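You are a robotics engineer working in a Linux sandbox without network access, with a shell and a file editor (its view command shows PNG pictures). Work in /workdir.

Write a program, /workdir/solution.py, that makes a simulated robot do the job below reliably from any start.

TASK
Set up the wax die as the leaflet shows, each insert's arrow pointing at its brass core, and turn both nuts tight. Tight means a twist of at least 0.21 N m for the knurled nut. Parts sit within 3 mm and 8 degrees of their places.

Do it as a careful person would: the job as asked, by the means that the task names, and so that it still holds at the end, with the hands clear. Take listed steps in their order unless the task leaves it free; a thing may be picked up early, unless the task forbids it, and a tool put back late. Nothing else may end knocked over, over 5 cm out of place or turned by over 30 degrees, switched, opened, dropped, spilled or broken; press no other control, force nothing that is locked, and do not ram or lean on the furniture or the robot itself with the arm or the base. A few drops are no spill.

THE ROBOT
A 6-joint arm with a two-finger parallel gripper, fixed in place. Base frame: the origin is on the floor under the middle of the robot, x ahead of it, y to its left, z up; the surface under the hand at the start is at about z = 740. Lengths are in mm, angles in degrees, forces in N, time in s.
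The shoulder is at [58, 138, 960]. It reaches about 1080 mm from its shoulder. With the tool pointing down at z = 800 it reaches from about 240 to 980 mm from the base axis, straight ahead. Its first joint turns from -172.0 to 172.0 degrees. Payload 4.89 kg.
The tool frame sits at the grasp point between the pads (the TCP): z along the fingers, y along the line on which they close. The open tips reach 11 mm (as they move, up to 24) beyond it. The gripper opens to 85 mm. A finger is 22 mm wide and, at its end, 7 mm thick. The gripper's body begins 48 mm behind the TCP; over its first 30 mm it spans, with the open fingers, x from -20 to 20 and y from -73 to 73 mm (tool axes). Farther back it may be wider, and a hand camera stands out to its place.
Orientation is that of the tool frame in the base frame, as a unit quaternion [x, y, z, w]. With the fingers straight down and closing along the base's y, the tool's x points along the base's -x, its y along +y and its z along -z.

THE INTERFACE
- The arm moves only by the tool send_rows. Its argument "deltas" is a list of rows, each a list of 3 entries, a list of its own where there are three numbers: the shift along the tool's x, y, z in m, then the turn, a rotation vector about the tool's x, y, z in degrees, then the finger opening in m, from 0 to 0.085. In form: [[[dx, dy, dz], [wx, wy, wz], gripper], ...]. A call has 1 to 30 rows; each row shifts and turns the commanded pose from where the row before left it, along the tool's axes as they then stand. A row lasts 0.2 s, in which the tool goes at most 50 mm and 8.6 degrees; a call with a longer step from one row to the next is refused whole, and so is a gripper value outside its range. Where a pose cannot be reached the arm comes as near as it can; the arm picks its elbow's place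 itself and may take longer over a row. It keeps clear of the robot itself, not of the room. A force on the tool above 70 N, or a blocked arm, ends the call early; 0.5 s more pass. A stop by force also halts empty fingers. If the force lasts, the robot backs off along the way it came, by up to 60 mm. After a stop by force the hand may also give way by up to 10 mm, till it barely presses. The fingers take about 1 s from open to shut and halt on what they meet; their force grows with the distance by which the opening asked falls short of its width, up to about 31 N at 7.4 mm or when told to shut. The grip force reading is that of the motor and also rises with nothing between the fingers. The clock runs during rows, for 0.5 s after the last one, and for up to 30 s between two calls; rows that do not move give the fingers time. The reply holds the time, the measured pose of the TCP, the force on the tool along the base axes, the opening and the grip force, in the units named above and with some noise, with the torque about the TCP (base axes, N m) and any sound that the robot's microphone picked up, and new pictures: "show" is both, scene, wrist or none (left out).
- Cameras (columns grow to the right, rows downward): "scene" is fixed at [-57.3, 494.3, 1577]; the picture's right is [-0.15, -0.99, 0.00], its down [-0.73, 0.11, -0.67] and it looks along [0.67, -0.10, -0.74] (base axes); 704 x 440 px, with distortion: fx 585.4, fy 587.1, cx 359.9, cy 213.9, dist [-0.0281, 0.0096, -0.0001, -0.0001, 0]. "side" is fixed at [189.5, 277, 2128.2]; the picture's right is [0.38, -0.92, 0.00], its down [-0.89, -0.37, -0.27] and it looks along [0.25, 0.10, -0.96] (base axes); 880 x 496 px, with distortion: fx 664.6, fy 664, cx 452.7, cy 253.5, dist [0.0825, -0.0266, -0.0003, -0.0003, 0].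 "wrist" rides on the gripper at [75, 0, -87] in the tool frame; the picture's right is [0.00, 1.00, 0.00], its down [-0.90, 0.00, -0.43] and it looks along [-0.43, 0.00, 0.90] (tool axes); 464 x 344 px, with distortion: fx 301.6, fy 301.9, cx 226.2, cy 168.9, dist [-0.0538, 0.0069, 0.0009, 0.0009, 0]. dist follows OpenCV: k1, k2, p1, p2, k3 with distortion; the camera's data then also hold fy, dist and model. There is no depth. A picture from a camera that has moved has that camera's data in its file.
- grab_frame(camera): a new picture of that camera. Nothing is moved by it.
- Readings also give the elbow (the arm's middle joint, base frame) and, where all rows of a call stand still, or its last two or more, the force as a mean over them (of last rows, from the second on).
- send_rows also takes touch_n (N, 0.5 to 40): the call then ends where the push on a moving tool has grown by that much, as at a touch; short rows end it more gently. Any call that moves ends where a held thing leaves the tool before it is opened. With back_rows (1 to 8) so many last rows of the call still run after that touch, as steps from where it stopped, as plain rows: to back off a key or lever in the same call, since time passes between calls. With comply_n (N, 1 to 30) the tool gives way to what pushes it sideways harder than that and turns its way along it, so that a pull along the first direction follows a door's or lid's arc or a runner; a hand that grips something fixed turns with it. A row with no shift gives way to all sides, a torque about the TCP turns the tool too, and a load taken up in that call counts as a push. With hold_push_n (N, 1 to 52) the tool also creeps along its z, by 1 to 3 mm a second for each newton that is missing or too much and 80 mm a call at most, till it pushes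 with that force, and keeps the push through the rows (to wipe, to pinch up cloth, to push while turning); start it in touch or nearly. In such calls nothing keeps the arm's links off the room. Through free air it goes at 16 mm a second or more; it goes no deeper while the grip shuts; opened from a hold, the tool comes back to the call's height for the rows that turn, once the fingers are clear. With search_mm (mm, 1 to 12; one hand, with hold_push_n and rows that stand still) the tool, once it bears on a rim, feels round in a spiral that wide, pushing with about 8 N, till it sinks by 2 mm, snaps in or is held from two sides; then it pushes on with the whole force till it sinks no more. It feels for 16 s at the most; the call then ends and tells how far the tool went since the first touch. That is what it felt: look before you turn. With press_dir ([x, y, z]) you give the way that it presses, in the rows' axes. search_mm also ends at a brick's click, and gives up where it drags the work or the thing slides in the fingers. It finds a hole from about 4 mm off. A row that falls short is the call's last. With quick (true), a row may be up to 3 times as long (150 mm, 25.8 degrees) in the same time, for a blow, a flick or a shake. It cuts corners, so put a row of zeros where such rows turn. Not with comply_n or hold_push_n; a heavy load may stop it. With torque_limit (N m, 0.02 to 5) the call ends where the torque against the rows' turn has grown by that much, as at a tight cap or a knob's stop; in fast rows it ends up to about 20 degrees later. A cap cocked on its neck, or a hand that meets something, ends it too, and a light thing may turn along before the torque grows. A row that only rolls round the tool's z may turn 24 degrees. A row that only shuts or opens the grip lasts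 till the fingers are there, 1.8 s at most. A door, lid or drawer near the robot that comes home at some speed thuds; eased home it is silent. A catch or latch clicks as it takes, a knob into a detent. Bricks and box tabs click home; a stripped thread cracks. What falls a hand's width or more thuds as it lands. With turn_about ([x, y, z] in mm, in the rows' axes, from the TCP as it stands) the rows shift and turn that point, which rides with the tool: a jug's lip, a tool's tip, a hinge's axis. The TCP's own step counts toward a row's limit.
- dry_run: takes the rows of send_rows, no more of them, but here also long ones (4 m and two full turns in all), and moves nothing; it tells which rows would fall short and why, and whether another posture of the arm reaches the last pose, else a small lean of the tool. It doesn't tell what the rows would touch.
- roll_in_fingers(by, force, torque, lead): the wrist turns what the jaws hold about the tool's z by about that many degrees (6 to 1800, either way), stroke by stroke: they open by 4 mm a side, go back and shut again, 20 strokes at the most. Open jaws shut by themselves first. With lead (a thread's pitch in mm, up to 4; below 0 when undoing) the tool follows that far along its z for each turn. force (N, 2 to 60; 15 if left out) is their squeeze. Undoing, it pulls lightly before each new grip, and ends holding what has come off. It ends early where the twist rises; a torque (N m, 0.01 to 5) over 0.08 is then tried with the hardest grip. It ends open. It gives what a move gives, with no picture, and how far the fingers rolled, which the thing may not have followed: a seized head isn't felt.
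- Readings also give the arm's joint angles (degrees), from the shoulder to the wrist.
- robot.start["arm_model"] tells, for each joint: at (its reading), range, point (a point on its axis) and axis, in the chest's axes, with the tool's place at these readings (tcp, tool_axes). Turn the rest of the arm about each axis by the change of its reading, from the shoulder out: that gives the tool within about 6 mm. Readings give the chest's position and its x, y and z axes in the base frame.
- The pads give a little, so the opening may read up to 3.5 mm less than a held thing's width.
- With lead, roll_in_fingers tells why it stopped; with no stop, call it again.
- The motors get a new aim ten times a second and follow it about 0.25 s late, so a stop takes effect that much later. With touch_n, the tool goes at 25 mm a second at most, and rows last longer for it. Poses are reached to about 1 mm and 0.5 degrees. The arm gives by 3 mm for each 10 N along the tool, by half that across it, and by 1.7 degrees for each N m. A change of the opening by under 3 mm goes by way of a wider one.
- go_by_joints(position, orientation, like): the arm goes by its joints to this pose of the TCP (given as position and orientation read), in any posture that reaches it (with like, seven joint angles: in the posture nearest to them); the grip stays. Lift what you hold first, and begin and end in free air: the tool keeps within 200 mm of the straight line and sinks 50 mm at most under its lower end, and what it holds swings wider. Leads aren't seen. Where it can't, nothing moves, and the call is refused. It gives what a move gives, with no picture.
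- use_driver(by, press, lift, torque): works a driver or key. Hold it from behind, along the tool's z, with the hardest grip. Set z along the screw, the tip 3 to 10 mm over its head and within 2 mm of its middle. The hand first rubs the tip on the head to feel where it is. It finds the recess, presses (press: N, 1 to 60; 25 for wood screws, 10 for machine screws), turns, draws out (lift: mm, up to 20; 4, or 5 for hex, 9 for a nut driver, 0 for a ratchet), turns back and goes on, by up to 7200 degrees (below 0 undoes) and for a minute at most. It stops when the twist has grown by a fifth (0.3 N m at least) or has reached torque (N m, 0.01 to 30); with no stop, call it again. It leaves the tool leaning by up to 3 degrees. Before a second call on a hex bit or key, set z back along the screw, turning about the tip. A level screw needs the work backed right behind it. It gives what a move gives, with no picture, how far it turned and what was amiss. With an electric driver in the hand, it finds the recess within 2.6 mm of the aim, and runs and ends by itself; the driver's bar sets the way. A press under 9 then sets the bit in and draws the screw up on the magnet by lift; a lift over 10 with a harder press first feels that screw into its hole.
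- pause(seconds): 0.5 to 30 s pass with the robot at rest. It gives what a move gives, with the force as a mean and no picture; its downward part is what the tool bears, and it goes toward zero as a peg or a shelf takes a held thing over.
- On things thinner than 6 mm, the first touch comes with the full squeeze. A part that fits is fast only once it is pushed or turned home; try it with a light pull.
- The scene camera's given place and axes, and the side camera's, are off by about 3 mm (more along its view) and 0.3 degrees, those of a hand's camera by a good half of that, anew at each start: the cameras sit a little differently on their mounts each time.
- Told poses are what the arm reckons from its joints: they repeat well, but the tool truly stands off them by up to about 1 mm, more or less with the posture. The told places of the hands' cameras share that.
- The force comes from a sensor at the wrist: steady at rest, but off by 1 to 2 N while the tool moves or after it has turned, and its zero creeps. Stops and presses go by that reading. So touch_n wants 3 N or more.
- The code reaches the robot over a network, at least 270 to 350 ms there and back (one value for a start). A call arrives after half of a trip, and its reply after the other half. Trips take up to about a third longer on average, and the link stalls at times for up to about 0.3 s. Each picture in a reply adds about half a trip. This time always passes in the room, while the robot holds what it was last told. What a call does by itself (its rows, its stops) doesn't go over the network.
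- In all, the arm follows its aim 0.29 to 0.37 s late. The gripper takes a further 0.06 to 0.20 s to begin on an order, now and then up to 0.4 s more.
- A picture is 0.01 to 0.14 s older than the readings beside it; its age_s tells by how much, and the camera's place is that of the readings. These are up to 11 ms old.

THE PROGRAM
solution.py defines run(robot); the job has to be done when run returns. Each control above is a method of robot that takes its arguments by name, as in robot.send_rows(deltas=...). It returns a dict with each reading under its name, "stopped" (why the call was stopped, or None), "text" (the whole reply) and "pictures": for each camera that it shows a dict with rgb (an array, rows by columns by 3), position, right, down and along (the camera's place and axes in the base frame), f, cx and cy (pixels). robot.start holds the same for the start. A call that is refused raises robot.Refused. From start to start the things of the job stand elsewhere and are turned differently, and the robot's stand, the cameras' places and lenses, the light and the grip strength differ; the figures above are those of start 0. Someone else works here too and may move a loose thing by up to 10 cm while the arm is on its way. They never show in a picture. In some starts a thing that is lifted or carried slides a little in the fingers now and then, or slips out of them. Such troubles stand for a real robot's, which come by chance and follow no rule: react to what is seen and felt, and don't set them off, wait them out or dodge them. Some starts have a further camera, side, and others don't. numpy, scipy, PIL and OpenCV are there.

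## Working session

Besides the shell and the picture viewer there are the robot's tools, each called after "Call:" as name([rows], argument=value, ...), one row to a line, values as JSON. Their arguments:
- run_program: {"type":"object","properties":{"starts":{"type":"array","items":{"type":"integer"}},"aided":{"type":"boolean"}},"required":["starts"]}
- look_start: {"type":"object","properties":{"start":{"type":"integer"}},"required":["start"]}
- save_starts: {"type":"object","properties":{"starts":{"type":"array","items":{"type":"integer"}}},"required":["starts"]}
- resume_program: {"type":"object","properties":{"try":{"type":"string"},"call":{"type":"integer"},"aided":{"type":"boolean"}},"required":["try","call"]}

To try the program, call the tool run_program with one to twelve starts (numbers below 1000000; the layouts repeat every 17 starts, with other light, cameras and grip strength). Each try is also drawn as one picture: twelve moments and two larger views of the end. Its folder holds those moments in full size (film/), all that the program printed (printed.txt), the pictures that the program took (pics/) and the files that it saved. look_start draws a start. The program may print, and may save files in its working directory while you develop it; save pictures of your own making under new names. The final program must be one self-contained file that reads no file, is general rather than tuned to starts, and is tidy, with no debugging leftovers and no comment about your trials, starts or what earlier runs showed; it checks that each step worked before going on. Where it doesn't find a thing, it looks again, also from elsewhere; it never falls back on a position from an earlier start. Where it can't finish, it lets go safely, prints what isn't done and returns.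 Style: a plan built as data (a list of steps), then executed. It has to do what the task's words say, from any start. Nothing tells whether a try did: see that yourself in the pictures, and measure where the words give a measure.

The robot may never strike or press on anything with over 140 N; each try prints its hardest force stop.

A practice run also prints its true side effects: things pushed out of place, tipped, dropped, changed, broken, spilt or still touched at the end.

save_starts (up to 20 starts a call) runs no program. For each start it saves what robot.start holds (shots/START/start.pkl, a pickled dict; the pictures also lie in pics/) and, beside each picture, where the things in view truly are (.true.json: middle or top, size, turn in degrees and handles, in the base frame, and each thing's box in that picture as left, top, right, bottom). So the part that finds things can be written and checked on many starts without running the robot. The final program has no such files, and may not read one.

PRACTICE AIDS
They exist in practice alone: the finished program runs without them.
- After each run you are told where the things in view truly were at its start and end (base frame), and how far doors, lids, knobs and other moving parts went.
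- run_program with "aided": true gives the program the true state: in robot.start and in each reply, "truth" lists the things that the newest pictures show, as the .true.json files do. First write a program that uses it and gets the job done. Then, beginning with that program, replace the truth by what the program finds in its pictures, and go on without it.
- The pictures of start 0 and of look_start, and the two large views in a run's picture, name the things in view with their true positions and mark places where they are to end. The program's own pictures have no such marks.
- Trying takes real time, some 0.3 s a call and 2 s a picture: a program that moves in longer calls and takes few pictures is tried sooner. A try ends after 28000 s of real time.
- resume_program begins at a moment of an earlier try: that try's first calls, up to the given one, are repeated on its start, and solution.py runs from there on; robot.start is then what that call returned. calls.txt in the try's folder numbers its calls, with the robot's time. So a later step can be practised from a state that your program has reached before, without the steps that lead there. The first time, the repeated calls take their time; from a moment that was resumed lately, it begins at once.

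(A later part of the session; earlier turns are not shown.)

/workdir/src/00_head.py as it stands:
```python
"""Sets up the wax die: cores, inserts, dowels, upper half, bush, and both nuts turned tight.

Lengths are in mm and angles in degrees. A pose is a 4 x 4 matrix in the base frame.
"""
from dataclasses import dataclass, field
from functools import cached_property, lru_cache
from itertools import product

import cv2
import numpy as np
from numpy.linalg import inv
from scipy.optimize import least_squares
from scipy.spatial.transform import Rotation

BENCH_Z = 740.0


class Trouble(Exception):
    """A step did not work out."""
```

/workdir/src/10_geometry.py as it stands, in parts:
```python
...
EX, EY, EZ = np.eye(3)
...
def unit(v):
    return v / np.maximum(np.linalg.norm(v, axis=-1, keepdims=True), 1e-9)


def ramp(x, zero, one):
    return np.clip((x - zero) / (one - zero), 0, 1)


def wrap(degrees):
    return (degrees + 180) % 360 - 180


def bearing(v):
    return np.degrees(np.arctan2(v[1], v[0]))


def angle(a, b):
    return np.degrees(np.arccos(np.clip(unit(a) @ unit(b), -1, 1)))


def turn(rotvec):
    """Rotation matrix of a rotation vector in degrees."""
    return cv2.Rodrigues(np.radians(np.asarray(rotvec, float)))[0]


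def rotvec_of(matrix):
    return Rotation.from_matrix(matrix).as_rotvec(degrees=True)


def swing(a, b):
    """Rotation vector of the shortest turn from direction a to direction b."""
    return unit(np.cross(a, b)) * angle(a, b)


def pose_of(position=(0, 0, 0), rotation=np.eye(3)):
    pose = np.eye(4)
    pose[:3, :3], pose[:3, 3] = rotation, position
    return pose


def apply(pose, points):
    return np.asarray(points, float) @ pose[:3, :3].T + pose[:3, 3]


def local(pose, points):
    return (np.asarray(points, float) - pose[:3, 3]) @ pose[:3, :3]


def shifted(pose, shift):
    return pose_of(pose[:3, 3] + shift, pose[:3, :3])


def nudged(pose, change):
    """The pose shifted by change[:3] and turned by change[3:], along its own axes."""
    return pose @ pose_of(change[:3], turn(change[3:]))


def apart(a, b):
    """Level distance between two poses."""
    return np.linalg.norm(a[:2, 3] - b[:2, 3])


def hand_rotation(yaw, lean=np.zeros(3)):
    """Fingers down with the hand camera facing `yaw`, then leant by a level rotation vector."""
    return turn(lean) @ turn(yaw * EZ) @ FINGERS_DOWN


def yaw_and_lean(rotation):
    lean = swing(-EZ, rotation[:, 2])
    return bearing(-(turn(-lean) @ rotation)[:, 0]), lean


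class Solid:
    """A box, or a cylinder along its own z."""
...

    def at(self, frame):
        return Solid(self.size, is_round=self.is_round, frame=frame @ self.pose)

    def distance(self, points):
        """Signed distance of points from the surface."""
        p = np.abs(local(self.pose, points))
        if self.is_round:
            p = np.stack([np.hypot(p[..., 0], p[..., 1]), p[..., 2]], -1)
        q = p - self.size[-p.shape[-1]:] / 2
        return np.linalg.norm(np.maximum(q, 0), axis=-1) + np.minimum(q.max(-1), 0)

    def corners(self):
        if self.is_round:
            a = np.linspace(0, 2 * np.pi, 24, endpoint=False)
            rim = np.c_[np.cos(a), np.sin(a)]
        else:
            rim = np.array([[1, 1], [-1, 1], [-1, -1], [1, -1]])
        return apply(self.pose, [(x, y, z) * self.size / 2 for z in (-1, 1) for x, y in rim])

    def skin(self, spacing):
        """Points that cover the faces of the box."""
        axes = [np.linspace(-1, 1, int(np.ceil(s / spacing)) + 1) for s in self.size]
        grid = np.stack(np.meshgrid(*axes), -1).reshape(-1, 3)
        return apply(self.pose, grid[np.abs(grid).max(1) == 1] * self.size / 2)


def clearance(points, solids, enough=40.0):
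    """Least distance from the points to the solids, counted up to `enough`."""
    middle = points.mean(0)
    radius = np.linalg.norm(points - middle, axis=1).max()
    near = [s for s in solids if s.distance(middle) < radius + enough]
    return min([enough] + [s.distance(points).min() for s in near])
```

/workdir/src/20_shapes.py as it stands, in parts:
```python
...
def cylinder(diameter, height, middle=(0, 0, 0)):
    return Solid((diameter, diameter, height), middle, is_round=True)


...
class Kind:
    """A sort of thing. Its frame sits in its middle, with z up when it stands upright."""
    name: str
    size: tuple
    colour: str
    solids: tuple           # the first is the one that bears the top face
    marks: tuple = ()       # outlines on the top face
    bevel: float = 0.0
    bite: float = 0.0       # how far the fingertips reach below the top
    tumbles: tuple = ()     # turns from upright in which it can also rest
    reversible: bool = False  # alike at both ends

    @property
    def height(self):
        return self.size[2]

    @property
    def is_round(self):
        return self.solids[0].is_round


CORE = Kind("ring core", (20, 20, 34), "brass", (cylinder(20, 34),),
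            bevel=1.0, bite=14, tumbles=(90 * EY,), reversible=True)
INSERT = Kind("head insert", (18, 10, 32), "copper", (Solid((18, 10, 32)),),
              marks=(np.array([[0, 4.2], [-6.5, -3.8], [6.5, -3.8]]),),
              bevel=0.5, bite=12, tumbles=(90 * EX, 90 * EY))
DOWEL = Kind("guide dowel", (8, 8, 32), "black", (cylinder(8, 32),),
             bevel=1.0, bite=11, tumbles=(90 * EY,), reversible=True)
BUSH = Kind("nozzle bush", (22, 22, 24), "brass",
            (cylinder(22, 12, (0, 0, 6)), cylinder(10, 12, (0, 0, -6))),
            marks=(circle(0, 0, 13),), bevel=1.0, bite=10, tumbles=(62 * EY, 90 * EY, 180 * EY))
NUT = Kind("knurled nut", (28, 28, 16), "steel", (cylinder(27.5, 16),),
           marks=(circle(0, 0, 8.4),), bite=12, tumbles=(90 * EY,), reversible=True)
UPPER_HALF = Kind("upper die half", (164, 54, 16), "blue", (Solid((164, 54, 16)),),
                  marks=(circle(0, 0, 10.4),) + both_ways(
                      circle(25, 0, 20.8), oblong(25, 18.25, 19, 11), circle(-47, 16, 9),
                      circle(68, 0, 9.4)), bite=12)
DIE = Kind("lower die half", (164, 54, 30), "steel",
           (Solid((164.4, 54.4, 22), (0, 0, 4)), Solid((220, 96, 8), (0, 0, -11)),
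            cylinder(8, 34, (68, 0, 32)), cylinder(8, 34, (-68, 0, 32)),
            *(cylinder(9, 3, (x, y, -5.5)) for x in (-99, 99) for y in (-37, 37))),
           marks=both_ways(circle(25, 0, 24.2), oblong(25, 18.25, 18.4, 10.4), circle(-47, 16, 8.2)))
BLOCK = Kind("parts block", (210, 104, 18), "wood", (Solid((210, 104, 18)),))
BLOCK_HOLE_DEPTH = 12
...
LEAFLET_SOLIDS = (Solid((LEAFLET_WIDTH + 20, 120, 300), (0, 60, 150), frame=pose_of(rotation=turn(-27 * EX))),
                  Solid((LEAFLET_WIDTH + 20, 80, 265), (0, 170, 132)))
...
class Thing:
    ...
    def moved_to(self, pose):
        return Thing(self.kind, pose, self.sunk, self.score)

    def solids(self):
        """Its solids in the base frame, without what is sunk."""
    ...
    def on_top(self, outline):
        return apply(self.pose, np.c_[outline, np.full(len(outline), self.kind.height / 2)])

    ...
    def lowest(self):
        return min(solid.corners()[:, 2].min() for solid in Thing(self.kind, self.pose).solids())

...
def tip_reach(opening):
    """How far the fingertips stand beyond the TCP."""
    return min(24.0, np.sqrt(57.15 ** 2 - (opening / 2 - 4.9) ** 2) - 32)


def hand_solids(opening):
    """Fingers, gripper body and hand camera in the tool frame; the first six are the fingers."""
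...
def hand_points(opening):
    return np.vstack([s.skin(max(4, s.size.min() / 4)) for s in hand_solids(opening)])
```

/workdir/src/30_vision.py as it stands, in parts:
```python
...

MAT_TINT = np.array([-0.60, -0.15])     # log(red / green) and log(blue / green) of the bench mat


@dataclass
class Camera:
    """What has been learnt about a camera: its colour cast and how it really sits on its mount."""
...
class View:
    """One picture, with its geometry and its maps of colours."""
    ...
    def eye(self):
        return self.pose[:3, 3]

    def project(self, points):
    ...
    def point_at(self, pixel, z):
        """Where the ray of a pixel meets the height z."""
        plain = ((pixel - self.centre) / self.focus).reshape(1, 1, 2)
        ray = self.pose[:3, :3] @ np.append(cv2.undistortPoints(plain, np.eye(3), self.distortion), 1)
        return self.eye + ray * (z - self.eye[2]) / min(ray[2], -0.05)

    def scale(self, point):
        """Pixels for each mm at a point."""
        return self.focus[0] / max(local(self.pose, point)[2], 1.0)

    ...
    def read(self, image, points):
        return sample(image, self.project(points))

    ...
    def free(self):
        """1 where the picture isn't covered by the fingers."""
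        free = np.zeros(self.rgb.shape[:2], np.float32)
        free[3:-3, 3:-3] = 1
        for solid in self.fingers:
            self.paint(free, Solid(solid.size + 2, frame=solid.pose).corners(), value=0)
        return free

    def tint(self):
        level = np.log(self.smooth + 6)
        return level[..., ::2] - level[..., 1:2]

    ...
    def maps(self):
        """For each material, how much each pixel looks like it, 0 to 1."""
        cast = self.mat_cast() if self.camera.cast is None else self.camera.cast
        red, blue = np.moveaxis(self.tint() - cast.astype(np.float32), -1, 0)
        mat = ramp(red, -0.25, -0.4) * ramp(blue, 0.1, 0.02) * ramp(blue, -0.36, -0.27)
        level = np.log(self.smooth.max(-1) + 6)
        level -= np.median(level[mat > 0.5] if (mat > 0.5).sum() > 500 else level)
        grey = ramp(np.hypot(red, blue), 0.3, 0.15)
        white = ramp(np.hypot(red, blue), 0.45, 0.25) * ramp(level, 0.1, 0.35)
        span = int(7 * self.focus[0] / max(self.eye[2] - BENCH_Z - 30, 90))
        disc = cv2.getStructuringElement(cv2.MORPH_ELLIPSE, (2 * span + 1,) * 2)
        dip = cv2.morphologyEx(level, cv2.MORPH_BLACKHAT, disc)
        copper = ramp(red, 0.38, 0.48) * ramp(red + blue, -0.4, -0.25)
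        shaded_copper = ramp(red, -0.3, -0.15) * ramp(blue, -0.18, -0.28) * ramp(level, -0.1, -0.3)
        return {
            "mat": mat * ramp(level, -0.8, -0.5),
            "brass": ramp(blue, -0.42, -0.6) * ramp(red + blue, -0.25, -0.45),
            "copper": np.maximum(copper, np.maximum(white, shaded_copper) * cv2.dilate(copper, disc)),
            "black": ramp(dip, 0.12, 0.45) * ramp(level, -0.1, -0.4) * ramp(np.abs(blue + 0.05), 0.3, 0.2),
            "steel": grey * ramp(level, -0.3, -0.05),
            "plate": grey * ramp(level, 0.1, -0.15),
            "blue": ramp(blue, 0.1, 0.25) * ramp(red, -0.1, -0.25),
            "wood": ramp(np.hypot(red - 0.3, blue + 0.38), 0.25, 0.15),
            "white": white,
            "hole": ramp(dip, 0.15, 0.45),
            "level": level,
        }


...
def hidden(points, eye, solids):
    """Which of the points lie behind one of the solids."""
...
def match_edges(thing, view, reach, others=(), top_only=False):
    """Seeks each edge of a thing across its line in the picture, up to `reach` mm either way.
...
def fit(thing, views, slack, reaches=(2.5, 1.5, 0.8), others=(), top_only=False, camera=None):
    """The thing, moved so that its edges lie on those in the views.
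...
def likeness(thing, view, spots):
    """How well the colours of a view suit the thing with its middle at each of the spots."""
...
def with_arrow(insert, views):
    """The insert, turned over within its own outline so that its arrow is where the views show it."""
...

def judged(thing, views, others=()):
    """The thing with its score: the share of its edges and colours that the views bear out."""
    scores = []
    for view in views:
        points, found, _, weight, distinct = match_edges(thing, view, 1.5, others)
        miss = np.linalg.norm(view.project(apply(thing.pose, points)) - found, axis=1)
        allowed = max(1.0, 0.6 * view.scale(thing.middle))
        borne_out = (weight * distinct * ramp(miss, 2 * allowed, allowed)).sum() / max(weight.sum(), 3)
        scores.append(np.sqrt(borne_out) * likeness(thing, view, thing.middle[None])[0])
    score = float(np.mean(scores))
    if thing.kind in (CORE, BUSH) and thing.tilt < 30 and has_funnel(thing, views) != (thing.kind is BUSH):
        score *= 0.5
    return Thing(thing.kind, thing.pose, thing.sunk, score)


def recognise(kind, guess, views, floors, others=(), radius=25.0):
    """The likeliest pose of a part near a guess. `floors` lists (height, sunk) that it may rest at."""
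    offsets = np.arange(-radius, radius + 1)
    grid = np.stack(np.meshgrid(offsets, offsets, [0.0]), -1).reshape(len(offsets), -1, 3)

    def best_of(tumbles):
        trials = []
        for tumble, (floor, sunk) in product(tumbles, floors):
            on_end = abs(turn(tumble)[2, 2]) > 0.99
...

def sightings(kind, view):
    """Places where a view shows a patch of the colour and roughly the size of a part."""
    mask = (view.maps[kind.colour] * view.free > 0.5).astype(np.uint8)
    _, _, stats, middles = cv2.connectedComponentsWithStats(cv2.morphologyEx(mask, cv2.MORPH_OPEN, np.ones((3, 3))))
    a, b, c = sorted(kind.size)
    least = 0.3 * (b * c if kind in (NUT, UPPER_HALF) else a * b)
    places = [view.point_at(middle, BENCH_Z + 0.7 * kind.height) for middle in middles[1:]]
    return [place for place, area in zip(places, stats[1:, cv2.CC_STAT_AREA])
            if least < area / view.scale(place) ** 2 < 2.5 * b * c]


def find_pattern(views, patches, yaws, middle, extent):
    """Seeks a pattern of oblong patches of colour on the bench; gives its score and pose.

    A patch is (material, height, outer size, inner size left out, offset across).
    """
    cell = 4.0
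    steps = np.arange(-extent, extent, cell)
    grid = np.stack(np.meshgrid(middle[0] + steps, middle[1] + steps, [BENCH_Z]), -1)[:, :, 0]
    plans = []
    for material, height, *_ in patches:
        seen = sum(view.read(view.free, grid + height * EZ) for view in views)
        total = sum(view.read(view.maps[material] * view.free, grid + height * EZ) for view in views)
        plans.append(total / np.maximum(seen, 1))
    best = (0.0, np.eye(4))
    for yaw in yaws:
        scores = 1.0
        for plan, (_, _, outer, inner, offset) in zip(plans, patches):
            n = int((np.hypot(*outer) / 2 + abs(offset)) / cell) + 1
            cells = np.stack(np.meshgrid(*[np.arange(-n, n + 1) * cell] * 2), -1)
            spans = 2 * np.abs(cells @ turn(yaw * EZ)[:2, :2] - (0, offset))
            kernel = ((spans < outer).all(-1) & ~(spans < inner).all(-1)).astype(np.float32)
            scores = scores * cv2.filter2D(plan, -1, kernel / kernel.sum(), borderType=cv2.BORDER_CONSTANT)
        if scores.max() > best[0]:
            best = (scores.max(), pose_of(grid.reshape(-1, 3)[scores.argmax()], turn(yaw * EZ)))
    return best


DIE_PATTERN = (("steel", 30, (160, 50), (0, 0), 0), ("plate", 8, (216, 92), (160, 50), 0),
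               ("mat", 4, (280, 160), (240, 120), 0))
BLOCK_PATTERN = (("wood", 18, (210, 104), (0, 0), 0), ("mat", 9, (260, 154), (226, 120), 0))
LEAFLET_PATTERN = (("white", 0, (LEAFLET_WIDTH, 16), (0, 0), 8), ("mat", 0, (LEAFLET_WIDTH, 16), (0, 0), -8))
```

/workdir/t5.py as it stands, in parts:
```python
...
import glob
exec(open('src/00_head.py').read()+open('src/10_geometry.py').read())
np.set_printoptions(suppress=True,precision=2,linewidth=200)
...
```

```bash
cd /workdir; python3 - <<'E'
import re
p='src/30_vision.py'; s=open(p).read()
a=s.index('def recognise'); b=s.index('def sightings')
s=s[:a]+'''def surface_under(spots, solids):
    """Height of the bench, or of the highest of the solids, under each of the spots."""
    heights = np.full(spots.shape[:-1], BENCH_Z)
    for solid in solids:
        inside = solid.distance(spots * (1, 1, 0) + solid.pose[2, 3] * EZ) < 0
        heights = np.where(inside, np.maximum(heights, solid.top), heights)
    return heights


def recognise(kind, guess, views, floors, others=(), radius=25.0):
    """The likeliest pose of a part near a guess.

    `floors` maps each solid that it may rest on to the depth of that solid's holes.
    """
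    offsets = np.arange(-radius, radius + 1)
    grid = np.stack(np.meshgrid(offsets, offsets, [0.0]), -1)[:, :, 0]
    surface = surface_under(guess + grid, floors)
    rests = [(level, 0.0) for level in np.unique(surface)]
    rests += [(solid.top, depth) for solid, depth in floors.items() if depth and solid.top in surface]

    def best_of(tumbles):
        trials = []
        for tumble, (level, sunk) in product(tumbles, rests):
            on_end = abs(turn(tumble)[2, 2]) > 0.99
            if sunk and (not on_end or kind in (NUT, UPPER_HALF)):
                continue
            step = 360 if on_end and kind.is_round else 4 if kind is UPPER_HALF else 15
            for yaw in range(0, 360 if kind is BUSH else 180, step):
                thing = Thing(kind, pose_of((*guess[:2], 0), turn(yaw * EZ) @ turn(tumble)), sunk)
                thing.pose[2, 3] = level - sunk - thing.lowest()
                scores = np.mean([likeness(thing, view, thing.middle + grid) for view in views], 0)
                scores *= surface == level
                shift = grid.reshape(-1, 3)[scores.argmax()]
                trials.append((Thing(kind, shifted(thing.pose, shift), sunk, scores.max()), on_end))
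        results = []
        for thing, on_end in sorted(trials, key=lambda t: -t[0].score)[:3]:
            if kind is INSERT:
                thing = with_arrow(thing, views)
            lean = 0.3 if on_end else 8
            slack = (3, 3, 1 if on_end else 3, lean, lean, 0.1 if kind.is_round else 8)
            results.append(judged(fit(thing, views, slack, (3, 2, 1.5, 0.8), others), views, others))
        return max(results, key=lambda t: t.score)

    upright = best_of([0 * EZ])
    if upright.score > 0.7 or not kind.tumbles:
        return upright
    tumbled = best_of(kind.tumbles)
    return tumbled if tumbled.score > upright.score + 0.05 else upright


'''+s[b:]
s=s.replace('''"copper": np.maximum(copper, np.maximum(white, shaded_copper) * cv2.dilate(copper, disc)),''','''"copper": np.maximum.reduce([copper, white * cv2.dilate(copper, disc),
                                         shaded_copper * cv2.dilate(copper, np.ones((6 * span + 1,) * 2))]),''')
s=s.replace("ramp(blue, -0.18, -0.28) * ramp(level, -0.1, -0.3)","ramp(blue, -0.18, -0.28) * (1 - wood)")
s=s.replace('''"wood": ramp(np.hypot(red - 0.3, blue + 0.38), 0.25, 0.15),''','"wood": wood,')
s=s.replace("        copper = ramp(red, 0.38","        wood = ramp(np.hypot(red - 0.3, blue + 0.38), 0.22, 0.14)\n        copper = ramp(red, 0.38")
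open(p,'w').write(s)
p='src/10_geometry.py'; s=open(p).read()
s=s.replace('''    def at(self, frame):''','''    @property
    def top(self):
        return self.pose[2, 3] + self.size[2] / 2

    def at(self, frame):''')
open(p,'w').write(s)
p='src/20_shapes.py'; s=open(p).read()
s=s.replace("bevel=1.0, bite=14","bevel=1.7, bite=14").replace("bevel=1.0, bite=11","bevel=1.3, bite=11").replace("bevel=1.0, bite=10","bevel=1.4, bite=10").replace("[[0, 4.2], [-6.5, -3.8], [6.5, -3.8]]","[[0, 4.4], [-6.3, -3.8], [6.3, -3.8]]")
open(p,'w').write(s)
E
sed -i '/least_squares/d' src/00_head.py
cat > src/40_arm.py <<'E'


# ---------------------------------------------------------------- the arm

JOINT_MARGINS = np.array([8, 8, -1, 16, 8, 8, 10])


class Arm:
    """Moves the tool to poses in the base frame and keeps the latest reading."""

    def __init__(self, robot):
        self.robot = robot
        self.reading = robot.start
        self.opening = 85.0
        self.model = {key: np.array(value, float) for key, value in robot.start["arm_model"].items()}
        self.chest = pose_of(robot.start["chest position"], np.array(robot.start["chest axes"]).T)
        self.home = pose_of(self.model["tcp"], Rotation.from_matrix(self.model["tool_axes"].T).as_matrix())

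    @property
    def pose(self):
        return pose_of(self.reading["position"], Rotation.from_quat(self.reading["orientation"]).as_matrix())

    @property
    def force(self):
        return np.array(self.reading.get("mean force") or self.reading["ft_force"])

    def outward(self, point):
        """Level direction from the first joint to a point."""
        return unit((point - apply(self.chest, self.model["point"][0])) * (1, 1, 0))

    def posture(self, pose):
        """Joint angles and joint places for a pose, or None if it is out of reach."""
        model, goal = self.model, inv(self.chest) @ pose
        change = np.zeros(len(model["at"]))
        change[0] = wrap(bearing(goal[:3, 3] - model["point"][0]) - bearing(model["tcp"] - model["point"][0]))
        change[-1] = change[0] - yaw_and_lean(goal[:3, :3])[0] + yaw_and_lean(self.home[:3, :3])[0]
        for _ in range(30):
            frame, axes, places = np.eye(4), [], []
            for axis, point, amount in zip(model["axis"], model["point"], change):
                axes.append(frame[:3, :3] @ axis)
                places.append(apply(frame, point))
                rotation = turn(axis * amount)
                frame = frame @ pose_of(point - rotation @ point, rotation)
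            tool = frame @ self.home
            miss = np.r_[(goal - tool)[:3, 3] / 300, np.radians(rotvec_of(goal[:3, :3] @ tool[:3, :3].T))]
            if np.abs(miss).max() < 1e-3:
                centre = model["range"].mean(1)
                return centre + wrap(model["at"] + change - centre), apply(self.chest, places)
            slopes = np.c_[np.cross(axes, tool[:3, 3] - places) / 300, axes]
            step = np.degrees(slopes @ np.linalg.solve(slopes.T @ slopes + 1e-3 * np.eye(6), miss))
            change += step / max(1, np.abs(step).max() / 20)
        return None

    def reaches(self, pose, caution=1.0):
        """Whether a pose lies within the joints' ranges, with the wrist well above the bench."""
        posture = self.posture(pose)
        if posture is None:
            return False
        angles, places = posture
        low, high = self.model["range"].T
        room = np.minimum(angles - low, high - angles)
        return bool((room > caution * JOINT_MARGINS).all() and 25 < angles[5] < 155
                    and places[3:, 2].min() > BENCH_Z + 120)

    def path(self, start, goal, pace=45.0):
        """Poses row by row on the straight way; the hand turns the way round that its last joint allows."""
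        ends = []
        for pose in (start, goal):
            yaw, lean = yaw_and_lean(pose[:3, :3])
            ahead = bearing(self.outward(pose[:3, 3])) - 11
            ends.append(np.r_[pose[:3, 3], ahead + wrap(yaw - ahead), lean])
        span = ends[1] - ends[0]
        rows = int(max(np.linalg.norm(span[:3]) / pace, (abs(span[3]) + np.linalg.norm(span[4:])) / 8)) + 1
        stations = np.linspace(*ends, rows + 1)[1:]
        return [pose_of(s[:3], hand_rotation(s[3], s[4:])) for s in stations]

    def move(self, *goals, pace=45.0, still=1, **options):
        """Goes through the goals at `pace` mm a row. Gives the reason for a stop, or None."""
        rows, pose = [], self.pose
        for goal in goals:
            for station in self.path(pose, goal, pace):
                step = inv(pose) @ station
                step = np.round(np.r_[step[:3, 3], rotvec_of(step[:3, :3])], 1)
                pose = nudged(pose, step)
                rows.append(step)
        rows += [np.zeros(6)] * still
        for first in range(0, len(rows), 30):
            deltas = [[(row[:3] / 1000).tolist(), row[3:].tolist(), self.opening / 1000]
                      for row in rows[first:first + 30]]
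            self.reading = self.robot.send_rows(deltas=deltas, **options)
            if self.reading["stopped"]:
                break
        return self.reading["stopped"]

    def move_freely(self, *goals, **options):
        stopped = self.move(*goals, **options)
        if stopped:
            raise Trouble(f"a move was cut short ({stopped})")

    def lower(self, depth, pace, touch):
        """Goes straight down; tells whether something was met."""
        return bool(self.move(shifted(self.pose, -depth * EZ), pace=pace, still=0, touch_n=touch))

    def lift(self, height, pace=10.0):
        self.move_freely(shifted(self.pose, height * EZ), pace=pace, still=0)

    def grip(self, opening, still=3):
        self.opening = float(np.clip(opening, 0, 85))
        self.move(still=still)

    def settle(self, goal, point=np.zeros(3)):
        """Trims the pose till a point of the tool is at the goal's, as near as the arm's steps allow."""
        for _ in range(4):
            pose = self.pose
            twist = rotvec_of(goal[:3, :3] @ pose[:3, :3].T)
            twist *= 0.8 * (np.abs(twist) > 0.35)
            rotation = turn(twist) @ pose[:3, :3]
            miss = apply(goal, point) - apply(pose_of(pose[:3, 3], rotation), point)
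            shift = np.round(miss) * (np.abs(miss) > (0.56, 0.56, 1.0))
            if not (twist.any() or shift.any()):
                return
            self.move_freely(pose_of(pose[:3, 3] + shift, rotation), pace=5)
E
cat > src/50_bench.py <<'E'


# ---------------------------------------------------------------- what is where, and how to get at it

CRUISE_Z = BENCH_Z + 78     # nothing on the mat stands higher than this, less a margin
BELIEVED = 0.42             # score from which a part counts as recognised


@dataclass
class Grasp:
    hand: np.ndarray        # pose of the tool at the part
    part: Thing
    width: float
    opening: float
    gap: float              # between the fingertips and what the part rests on
    cost: float = 0.0
    stand: np.ndarray = None    # pose to stand the part in first, where it can't go straight to its seat


class Bench:
    """The things on the bench as last seen, and the planning of poses among them."""

    def __init__(self, arm, die, leaflet):
        self.arm = arm
        self.die = die
        self.leaflet = leaflet
        self.block = None
        self.mat = None
        self.loose = []
        self.fitted = []
        self.clutter = []

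    @property
    def facing(self):
        """The yaw at which the hand camera looks toward the leaflet."""
        return bearing(self.die.pose[:3, 1])

    def floors(self):
        floors = dict.fromkeys(self.die.solids()[:2], 0)
        floors.update({part.solids()[0]: 0 for part in self.fitted if part.kind is UPPER_HALF})
        if self.block:
            floors[self.block.solids()[0]] = BLOCK_HOLE_DEPTH
        return floors

    def fixtures(self):
        return [solid for thing in (self.die, self.block, *self.fitted) if thing for solid in thing.solids()]

    def obstacles(self, without=None):
        parts = [solid for part in self.loose if part is not without for solid in part.solids()]
        return self.fixtures() + [solid.at(self.leaflet) for solid in LEAFLET_SOLIDS] + parts + self.clutter

    def inside_mat(self, point):
        """How far a point lies within the mat's outline."""
        return cv2.pointPolygonTest(self.mat, (float(point[0]), float(point[1])), True)

    def forget(self, point, radius=12.0):
        self.loose = [part for part in self.loose if apart(part.pose, pose_of(point)) > radius]
        self.clutter = [solid for solid in self.clutter if apart(solid.pose, pose_of(point)) > radius + 8]

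    def note(self, part):
        self.forget(part.middle)
        self.loose.append(part)

    def strain(self, hand):
        """A cost for hand poses that lean or that turn the camera toward the leaflet."""
        yaw, lean = yaw_and_lean(hand[:3, :3])
        return (wrap(yaw - self.facing) / 70) ** 2 + np.linalg.norm(lean) / 10 + (np.linalg.norm(lean) / 30) ** 2

    def viewpoint(self, target, mount, yaw, distance, slant):
        """A hand pose from which the camera sees a target about `slant` degrees from straight above."""
        obstacles = self.obstacles() + [Solid((5000, 5000, 70), (0, 0, BENCH_Z))]
        sideways = np.cross(self.arm.outward(target), EZ)
        options = product((0, -20, 20, -40, 40), range(0, 51, 6), (0, 25, 50, 100))
        for swerve, lean, extra in sorted(options, key=lambda o: abs(o[0]) / 2 + o[1] + o[2] / 3):
            rotation = hand_rotation(yaw + swerve, sideways * lean)
            sight = turn(-max(slant - lean, 10) * EY) @ EZ
            hand = pose_of(target - rotation @ (mount + sight * (distance + extra)), rotation)
            if clearance(apply(hand, hand_points(85)), obstacles) > 15 and self.arm.reaches(hand):
                return hand
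        raise Trouble(f"the place {np.round(target[:2])} can't be looked at")

    def route(self, goal, load=np.empty((0, 3))):
        """Waypoints to a goal: up, across, down; by way of the open front of the bench if need be."""
        points = np.vstack([hand_points(85), hand_points(round(self.arm.reading["opening"])), load])
        tall = [solid.at(self.leaflet) for solid in LEAFLET_SOLIDS]

        def raised(pose):
            return shifted(pose, max(0, CRUISE_Z - apply(pose, points)[:, 2].min()) * EZ)

        def room(way):
            stations = [s for a, b in zip(way, way[1:]) for s in self.arm.path(a, b, 30)]
            if not all(self.arm.reaches(s, caution=0.2) for s in stations[::2]):
                return -np.inf
            swept = np.vstack([apply(s, points) for s in stations])
            return min(clearance(swept, tall, 12), swept[:, 2].min() - CRUISE_Z + 18)

        start, end = raised(self.arm.pose), raised(goal)
        front = -self.die.pose[:3, 1] * (1, 1, 0)
        ways = [[start, end]] + [[start, shifted(start, by), shifted(end, by), end]
                                 for by in (30 * EZ, 60 * front + 20 * EZ, 140 * front + 30 * EZ)]
        way = next((w for w in ways if room(w) >= 12), None) or max(ways, key=room)
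        return way + [goal]

    def placing(self, in_hand, width, poses, least=0.5, without=None):
        """The cheapest (cost, hand pose) that brings a held part to one of the poses, or None."""
        obstacles = self.obstacles(without) + [Solid((5000, 5000, 20), (0, 0, BENCH_Z - 10))]
        points = np.vstack([hand_points(width), hand_points(width + 5)])
        options = []
        for pose in poses:
            hand = pose @ inv(in_hand)
            room = clearance(apply(hand, points), obstacles, 4)
            if room > least:
                options.append((self.strain(hand) + 3 * (4 - room), hand))
        options.sort(key=lambda option: option[0])
        return next((o for o in options if self.arm.reaches(o[1]) and self.arm.reaches(shifted(o[1], 80 * EZ))), None)

    def grasps(self, part, pitches):
        """The grasps of a part that leave the fingers room, cheapest first."""
        kind, upright = part.kind, part.tilt < 12
        floor = float(surface_under(part.middle, self.floors()))
        obstacles = [s for s in self.obstacles(part) if s.corners()[:, 2].max() > floor + 1]
        if not kind.is_round:
            ways = [(side * part.pose[:3, i], kind.size[i]) for i in (0, 1) for side in (1, -1)
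                    if kind.size[i] < 70 and abs(part.pose[2, i]) < 0.6]
        elif upright or part.tilt > 168:
            ways = [(part.pose[:3, :3] @ turn(a * EZ) @ EY, kind.size[0]) for a in range(0, 360, 10)]
        else:
            ways = [(side * unit(np.cross(part.pose[:3, 2], EZ)), kind.size[0]) for side in (1, -1)]
        ends = [part]
        if kind.reversible and part.tilt > 60:
            ends.append(part.moved_to(part.pose @ pose_of(rotation=turn(180 * EX))))
        along = kind.height / 2 - kind.bite + 6 if upright else min(kind.height / 2 - 6, 7)
        if part.tilt > 135 and kind is not BUSH:
            along = -2
        result = []
        for end, (closing, width), pitch in product(ends, ways, pitches):
            across = unit(np.cross(closing, -EZ))
            rotation = turn(pitch * closing) @ np.c_[across, closing, np.cross(across, closing)]
            hold = apply(end.pose, (0, -1.5 * (kind is INSERT and width > 15 and upright), along))
            low_side = -np.sign(rotation[2, 0]) * (pitch != 0)
            for aside, deep in ((0, 6), (3, 6), (5, 5), (7, 4), (8, 3), (8.7, 2.3), (9.3, 1.8)):
                hand = pose_of(hold - rotation @ (low_side * aside, 0, tip_reach(width) - deep), rotation)
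                gap = apply(hand, hand_points(width))[:, 2].min() - floor
                if gap > 0.6:
                    break
            else:
                continue
            for spare in (12, 6):
                points = apply(hand, np.vstack([hand_points(width), hand_points(width + spare)]))
                room = clearance(points, obstacles, 7)
                if room > 1.2:
                    cost = self.strain(hand) + (7 - room) ** 2 / 3 + (12 - spare) / 4 + aside / 4
                    result.append(Grasp(hand, end, width, width + spare, gap, cost))
        return sorted(result, key=lambda grasp: grasp.cost)

    def reachable(self, grasp):
        return self.arm.reaches(grasp.hand) and self.arm.reaches(shifted(grasp.hand, 80 * EZ), caution=0.6)

    def direct_grasp(self, part, seats):
        """A grasp from straight above with which the part can go right to its seat, or None."""
        for grasp in self.grasps(part, [0]) if part.tilt < 12 else ():
            if self.reachable(grasp) and self.placing(inv(grasp.hand) @ part.pose, grasp.width, seats, without=part):
                return grasp
        return None

    def staging_grasp(self, part, spot):
        """A grasp with which the part can be stood, or at least turned further upright, on a free spot."""
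        best = None
        for grasp in self.grasps(part, range(-60, 61, 10)):
            if best and grasp.cost >= best.cost:
                break
            if not self.reachable(grasp):
                continue
            held, closing = grasp.part, grasp.hand[:3, 1]
            turns = [swing(held.pose[:3, 2], EZ)] if held.tilt < 120 else [
                swing(held.pose[:3, 2], side * np.cross(closing, EZ)) for side in (1, -1)]
            poses = [pose for t in turns for pose in resting_poses(held, turn(t) @ held.pose[:3, :3], spot)]
            in_hand = inv(grasp.hand) @ held.pose
            placing = self.placing(in_hand, grasp.width, poses, without=part)
            if placing:
                grasp.cost, grasp.stand = grasp.cost + placing[0], placing[1] @ in_hand
                if best is None or grasp.cost < best.cost:
                    best = grasp
                if part.tilt < 12:
                    break
        return best

    def free_spots(self):
        """Spots on the mat in easy reach with room around them, the best first."""
        obstacles = self.obstacles()
        spots = apply(self.die.pose, list(product(range(-300, 301, 30), range(-300, -89, 30), [0])))
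        spots[:, 2] = BENCH_Z

        def merit(spot):
            room = min(clearance(spot[None], obstacles, 130), self.inside_mat(spot))
            return room - abs(np.hypot(*spot[:2]) - 620) / 5 - apart(pose_of(spot), self.die.pose) / 20

        return sorted(spots, key=merit, reverse=True)


def resting_poses(part, rotation, spot):
    """Poses, at all yaws, in which a part so tilted touches the bench at a spot."""
    position = spot - part.moved_to(pose_of(rotation=rotation)).lowest() * EZ
    return [pose_of(position, turn(yaw * EZ) @ rotation) for yaw in range(0, 360, 20)]
E
cat > src/60_job.py <<'E'


# ---------------------------------------------------------------- looking round

class Eyes:
    """Takes the pictures and keeps the bench up to date."""

    def __init__(self, robot, arm):
        self.robot = robot
        self.arm = arm
        self.wrist = Camera()
        self.mount = local(arm.pose, robot.start["pictures"]["wrist"]["position"])
        self.bench = None
        self.hints = []     # (kind, place) where a part may be

    def snap(self):
        picture = self.robot.grab_frame(camera="wrist")["pictures"]["wrist"]
        fingers = hand_solids(self.arm.reading["opening"])[:6]
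        return View(picture, self.wrist, [solid.at(self.arm.pose) for solid in fingers])

    def fixed_views(self):
        names = [name for name in self.robot.start["pictures"] if name != "wrist"]
        return [View(self.robot.grab_frame(camera=name)["pictures"][name], Camera()) for name in names]

    def look_from(self, hand):
        up, *way = self.bench.route(hand)
        if self.arm.opening < 85:
            self.arm.move_freely(up, still=0)
        self.arm.opening = 85.0
        self.arm.move_freely(up, *way, still=2)
        return self.snap()

    def look_at(self, target, swerve=0.0, distance=165.0, slant=35.0):
        return self.look_from(self.bench.viewpoint(target, self.mount, self.bench.facing + swerve, distance, slant))

    def find_die(self):
        """Finds the die and the leaflet roughly, from the fixed cameras or else from high above."""
        views = [View(picture, Camera()) for name, picture in self.robot.start["pictures"].items()]
        for heading in (60, 30, 0, -30, None):
            score, pose, view = max(((*find_pattern([v], DIE_PATTERN, range(0, 180, 5), (600, 200), 700), v)
                                     for v in views), key=lambda found: found[0])
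            if score > 0.3:
                break
            if heading is None:
                raise Trouble("the lower die half is nowhere to be seen")
            height = max(self.arm.pose[2, 3], BENCH_Z + 340)
            self.arm.move_freely(shifted(self.arm.pose, (height - self.arm.pose[2, 3]) * EZ),
                                 pose_of(turn(heading * EZ) @ (600, 0, height), hand_rotation(heading)), still=2)
            views = self.fixed_views() + [self.snap()]
        if pose[:3, 1] @ self.arm.outward(pose[:3, 3]) < 0:
            pose = pose @ pose_of(rotation=turn(180 * EZ))
        self.bench = Bench(self.arm, Thing(DIE, shifted(pose, DIE.height / 2 * EZ)), pose @ pose_of(130 * EY))
        self.find_leaflet([view])

    def find_leaflet(self, views):
        die = self.bench.die.pose
        score, pose = find_pattern(views, LEAFLET_PATTERN, bearing(die[:3, 0]) + np.arange(-15, 16),
                                   apply(die, 160 * EY), 400)
        if score > 0.4 and apart(pose, die) < 350:
            self.bench.leaflet = pose

    def calibrate(self):
        """Measures the die from all round, and with it how the hand camera sits on its mount."""
        bench = self.bench

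        def view_from(along, height, swerve):
            place = apply(bench.die.pose, along * EX) * (1, 1, 0) + (BENCH_Z + height) * EZ
            return self.look_from(pose_of(place, hand_rotation(bench.facing + swerve)))

        views = [view_from(0, 200, 0)]
        _, pose = find_pattern(views, DIE_PATTERN, bench.facing + np.arange(-100, -79, 2), bench.die.middle, 200)
        bench.die = fit(Thing(DIE, shifted(pose, DIE.height / 2 * EZ)), views, (5, 5, 2, 0.1, 0.1, 3),
                        (6, 4, 2, 1), top_only=True)
        bench.die.pose[2, 3] = BENCH_Z + DIE.height / 2
        views += [view_from(*station) for station in
                  ((0, 180, 90), (0, 110, 90), (-45, 115, 0), (45, 115, 0), (0, 110, -90), (0, 130, -160))]
        bench.die = fit(bench.die, views, (5, 5, 0.1, 0.15, 0.15, 3), (4, 3, 2, 1, 0.8),
                        top_only=True, camera=self.wrist)
        if edge_support(bench.die, views, top_only=True) < 0.6:
            raise Trouble("the lower die half could not be measured")
        face = bench.die.on_top(np.array(list(product(range(-60, 61, 5), range(-20, 21, 5)))))
        self.wrist.cast = np.median(np.vstack([view.read(view.tint(), face) for view in views]), 0)
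        return views

    def survey(self, extra_views=(), shift=0.0):
        """Looks over the whole mat and notes every loose part and the clutter."""
        bench = self.bench
        stations = [(u, -190) for u in (400, 130, -140, -410)] + [(u, 50) for u in (-410, -230, -50, 130, 380)]
        views = []
        for u, v in stations:
            try:
                views.append(self.look_at(apply(bench.die.pose, (u + shift, v, -15)), shift / 3, 350, 20))
            except Trouble as trouble:
                print(f"Survey: {trouble}")
        views += extra_views
        self.find_leaflet(views)
        score, pose = find_pattern(views, BLOCK_PATTERN, range(0, 180, 4), bench.die.middle, 520)
        if score > 0.4:
            block = Thing(BLOCK, shifted(pose, BLOCK.height / 2 * EZ))
            bench.block = fit(block, views, (5, 5, 0.3, 0.1, 0.1, 3), (5, 3, 2), top_only=True)
        bench.mat = mat_outline(views, bench.die.middle)
        bench.loose, bench.clutter, self.hints = [], [], []
        self.take_stock(views, PARTS)
        for view in views:
            for place in self.on_mat(sightings(view, "steel", 30, 700, 8), view):
                if clearance(place[None], bench.obstacles()) > 3 and not hidden(
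                        place[None], view.eye, [s.grown(4) for s in bench.obstacles()])[0]:
                    bench.clutter.append(cylinder(28, 16, place))

    def on_mat(self, places, view):
        """Those of the places that lie on the mat and aren't pictures on the leaflet."""
        leaflet = [solid.at(self.bench.leaflet) for solid in LEAFLET_SOLIDS]
        return [place for place in places if self.bench.inside_mat(place) > 0
                and clearance(np.linspace(place, view.eye, 40), leaflet) > 0]

    def leads(self, kind, views):
        """Distinct places where the views show something like a part of this kind."""
        a, b, c = sorted(kind.size)
        least = 0.3 * (b * c if kind in (NUT, UPPER_HALF) else a * b)
        fitted = [solid for part in self.bench.fitted if part.kind.colour == kind.colour for solid in part.solids()]
        places = []
        for view in views:
            for place in self.on_mat(sightings(view, kind.colour, least, 2.5 * b * c, 0.7 * kind.height), view):
                if all(np.linalg.norm(place - p) > 14 for p in places) and not hidden(place[None], view.eye, fitted)[0]:
                    places.append(place)
        return places

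    def is_fitted(self, part):
        return any(np.linalg.norm(part.middle - other.middle) < 12 for other in self.bench.fitted)

    def take_stock(self, views, kinds):
        """Notes the parts that the views show; doubtful ones become hints."""
        bench, found = self.bench, []
        for kind in kinds:
            for place in self.leads(kind, views):
                around = place + np.r_[np.eye(3), -np.eye(3)] * 12
                seen = [v for v in views if v.read(v.free, around).min() > 0.5 and angle(v.eye - place, EZ) < 58
                        and hidden(around, v.eye, bench.fixtures()).mean() < 0.7]
                if seen:
                    seen = sorted(seen, key=lambda v: -v.scale(place))[:3]
                    found.append(recognise(kind, place, seen, bench.floors(), bench.fixtures(), 20))
        for part in sorted(found, key=lambda part: -part.score):
            if self.is_fitted(part) or any(s.distance(part.middle) < 5 for p in bench.loose for s in p.solids()):
                continue
            if part.score > BELIEVED:
                bench.note(part)
            elif part.score > 0.15:
                self.hints.append((part.kind, part.middle))

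    def inspect(self, kind, place):
        """Looks closely at a place from two sides. Gives the part there and the views, or None."""
        bench = self.bench
        distance = 215 if kind is UPPER_HALF else 165
        views = [self.look_at(place, swerve, distance) for swerve in (-45, 45)]
        part = recognise(kind, place, views, bench.floors(), bench.fixtures())
        if 0.2 < part.score < BELIEVED + 0.1:
            views.append(self.look_at(part.middle, 0, distance))
            part = recognise(kind, part.middle, views, bench.floors(), bench.fixtures())
        bench.loose = [p for p in bench.loose if p.kind is not kind or apart(p.pose, pose_of(place)) > 12]
        if part.score > BELIEVED and not self.is_fitted(part):
            bench.note(part)
            return part, views
        self.hints = [(kind, lead) for lead in self.leads(kind, views)
                      if kind is not DOWEL and np.linalg.norm(lead - place) > 25] + self.hints
        return None

    def find(self, kind, preference):
        """A loose part of this kind, with close views of it. Surveys the mat anew if none is where it was."""
        for shift in (0, 90, -90, None):
            tried = []
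            while len(tried) < 7:
                known = sorted((part for part in self.bench.loose if part.kind is kind), key=preference)
                places = [part.middle for part in known] + [place for k, place in self.hints if k is kind]
                places = [p for p in places if all(np.linalg.norm(p - t) > 15 for t in tried)]
                if not places:
                    break
                tried.append(places[0])
                self.hints = [hint for hint in self.hints if hint[1] is not places[0]]
                found = self.inspect(kind, places[0])
                if found:
                    return found
            if shift is not None:
                print(f"No {kind.name} where one was expected; looking over the bench again")
                self.survey(shift=shift)
        raise Missing(f"no loose {kind.name} is to be seen")


# ---------------------------------------------------------------- handling the parts

@dataclass(frozen=True)
class Step:
    title: str
    kind: Kind
    place: tuple            # of the seat, along and across the die
    mouth: float            # height over the lower half's face at which the part begins to engage
    foot: float             # height of its foot when it is home
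    yaws: tuple = tuple(range(0, 360, 10))


class Fitter:
    """Carries out the steps of the plan."""

    def __init__(self, robot):
        self.robot = robot
        self.arm = Arm(robot)
        self.eyes = Eyes(robot, self.arm)
        self.held = None    # the part in the hand, posed in the tool frame
        self.width = 0.0

    @property
    def bench(self):
        return self.eyes.bench

    def get_ready(self):
        self.eyes.find_die()
        self.eyes.survey(self.eyes.calibrate())

    def seats(self, step):
        middle = (*step.place, DIE.height / 2 + step.foot + step.kind.height / 2)
        return [self.bench.die.pose @ pose_of(middle, turn(yaw * EZ)) for yaw in step.yaws]

    def carried(self):
        return self.held.moved_to(self.arm.pose @ self.held.pose)

    def check_grip(self):
        if not -4.5 < self.arm.reading["opening"] - self.width < 2.5:
            raise Trouble(f"the {self.held.kind.name} isn't in the fingers as it should be")

    def carry_to(self, hand):
        load = np.vstack([solid.skin(10) for solid in self.held.solids()])
        self.arm.move_freely(*self.bench.route(hand, load), pace=30)
        self.check_grip()

    def free_spot(self):
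        """A spot on the mat that a fresh look shows to be empty."""
        taken = []
        for spot in self.bench.free_spots():
            if len(taken) < 5 and all(np.linalg.norm(spot - other) > 70 for other in taken):
                view = self.eyes.look_at(spot, distance=220, slant=20)
                if view.read(view.maps["mat"], spot + Solid((90, 90, 0)).skin(3)).mean() > 0.98:
                    return spot
                taken.append(spot)
        raise Trouble("there is no free spot on the mat")

    def pick_up(self, grasp, views):
        arm, bench, part = self.arm, self.bench, grasp.part
        top = max(solid.corners()[:, 2].max() for solid in part.solids())
        rise = top + 12 - apply(grasp.hand, hand_points(grasp.width))[:, 2].min()
        arm.opening = grasp.opening
        arm.move_freely(*bench.route(shifted(grasp.hand, (rise + 15) * EZ)), still=3)
        view = self.eyes.snap()
        if edge_support(part, [view], bench.fixtures()) < 0.45 * edge_support(part, views, bench.fixtures()):
            raise Trouble(f"the {part.kind.name} has moved")
        arm.move_freely(shifted(grasp.hand, rise * EZ), pace=5, still=0, touch_n=6)
        arm.settle(shifted(grasp.hand, rise * EZ), 20 * EZ)
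        close_to_floor = grasp.gap < 2.5
        if arm.lower(arm.pose[2, 3] - grasp.hand[2, 3] - 4 * close_to_floor, 3, 5):
            raise Trouble(f"the fingers met something on the way down to the {part.kind.name}")
        if close_to_floor and arm.lower(4 + grasp.gap + 3, 0.5, 3):
            arm.lift(1)
        arm.grip(0, still=4)
        self.held, self.width = Thing(part.kind, inv(arm.pose) @ part.pose), grasp.width
        self.held.pose[1, 3] = 0
        bench.forget(part.middle)
        self.check_grip()
        arm.lift(part.sunk + 6, 4)

    def let_go(self):
        self.arm.grip(self.width + 5, still=4)
        self.held = None
        self.arm.lift(30, 6)

    def look_at_held(self):
        """Measures anew how the part sits between the pads."""
        view = self.eyes.snap()
        part = self.carried()
        closing = np.abs(self.held.pose[1, :3])
        slack = np.r_[np.where(closing > 0.7, 0.3, 1.0) * (1, 1, 0.3), np.where(closing > 0.7, 1.0, 0.3)]
        seen = fit(part, [view], slack)
        self.held = seen.moved_to(inv(self.arm.pose) @ seen.pose)

    def stand(self, pose):
        """Sets the held part down on the mat in the given pose."""
        arm = self.arm
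        self.carry_to(shifted(pose, 15 * EZ) @ inv(self.held.pose))
        self.look_at_held()
        arm.settle(shifted(pose, 6 * EZ) @ inv(self.held.pose))
        arm.lower(14, 0.7, 3)
        self.bench.note(self.carried())
        self.let_go()

    def bring_over(self, step):
        """Holds the part squarely just above the mouth of its seat; gives the seat."""
        arm, bench = self.arm, self.bench
        placing = bench.placing(self.held.pose, self.width, self.seats(step), least=-1.5)
        if placing is None:
            raise Trouble(f"there is no room for the fingers at the seat of the {step.kind.name}")
        seat = placing[1] @ self.held.pose
        travel = step.mouth - step.foot
        self.carry_to(shifted(seat, (travel + 14) * EZ) @ inv(self.held.pose))
        self.look_at_held()
        foot = apply(self.held.pose, -step.kind.height / 2 * EZ)
        arm.settle(shifted(seat, (travel + 4) * EZ) @ inv(self.held.pose), foot)
        return seat

    def insert(self, step):
        arm = self.arm
        seat = self.bring_over(step)
        for _ in range(3):
            arm.lower(self.carried().middle[2] - seat[2, 3] + 8, 1.0, 6)
            self.check_grip()
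            if self.carried().middle[2] - seat[2, 3] < 4:
                break
            arm.move(still=10, hold_push_n=10, search_mm=3)
        else:
            raise Trouble(f"the {step.kind.name} won't go in")
        self.let_go()

    def screw_on(self, step):
        arm = self.arm
        seat = self.bring_over(step)
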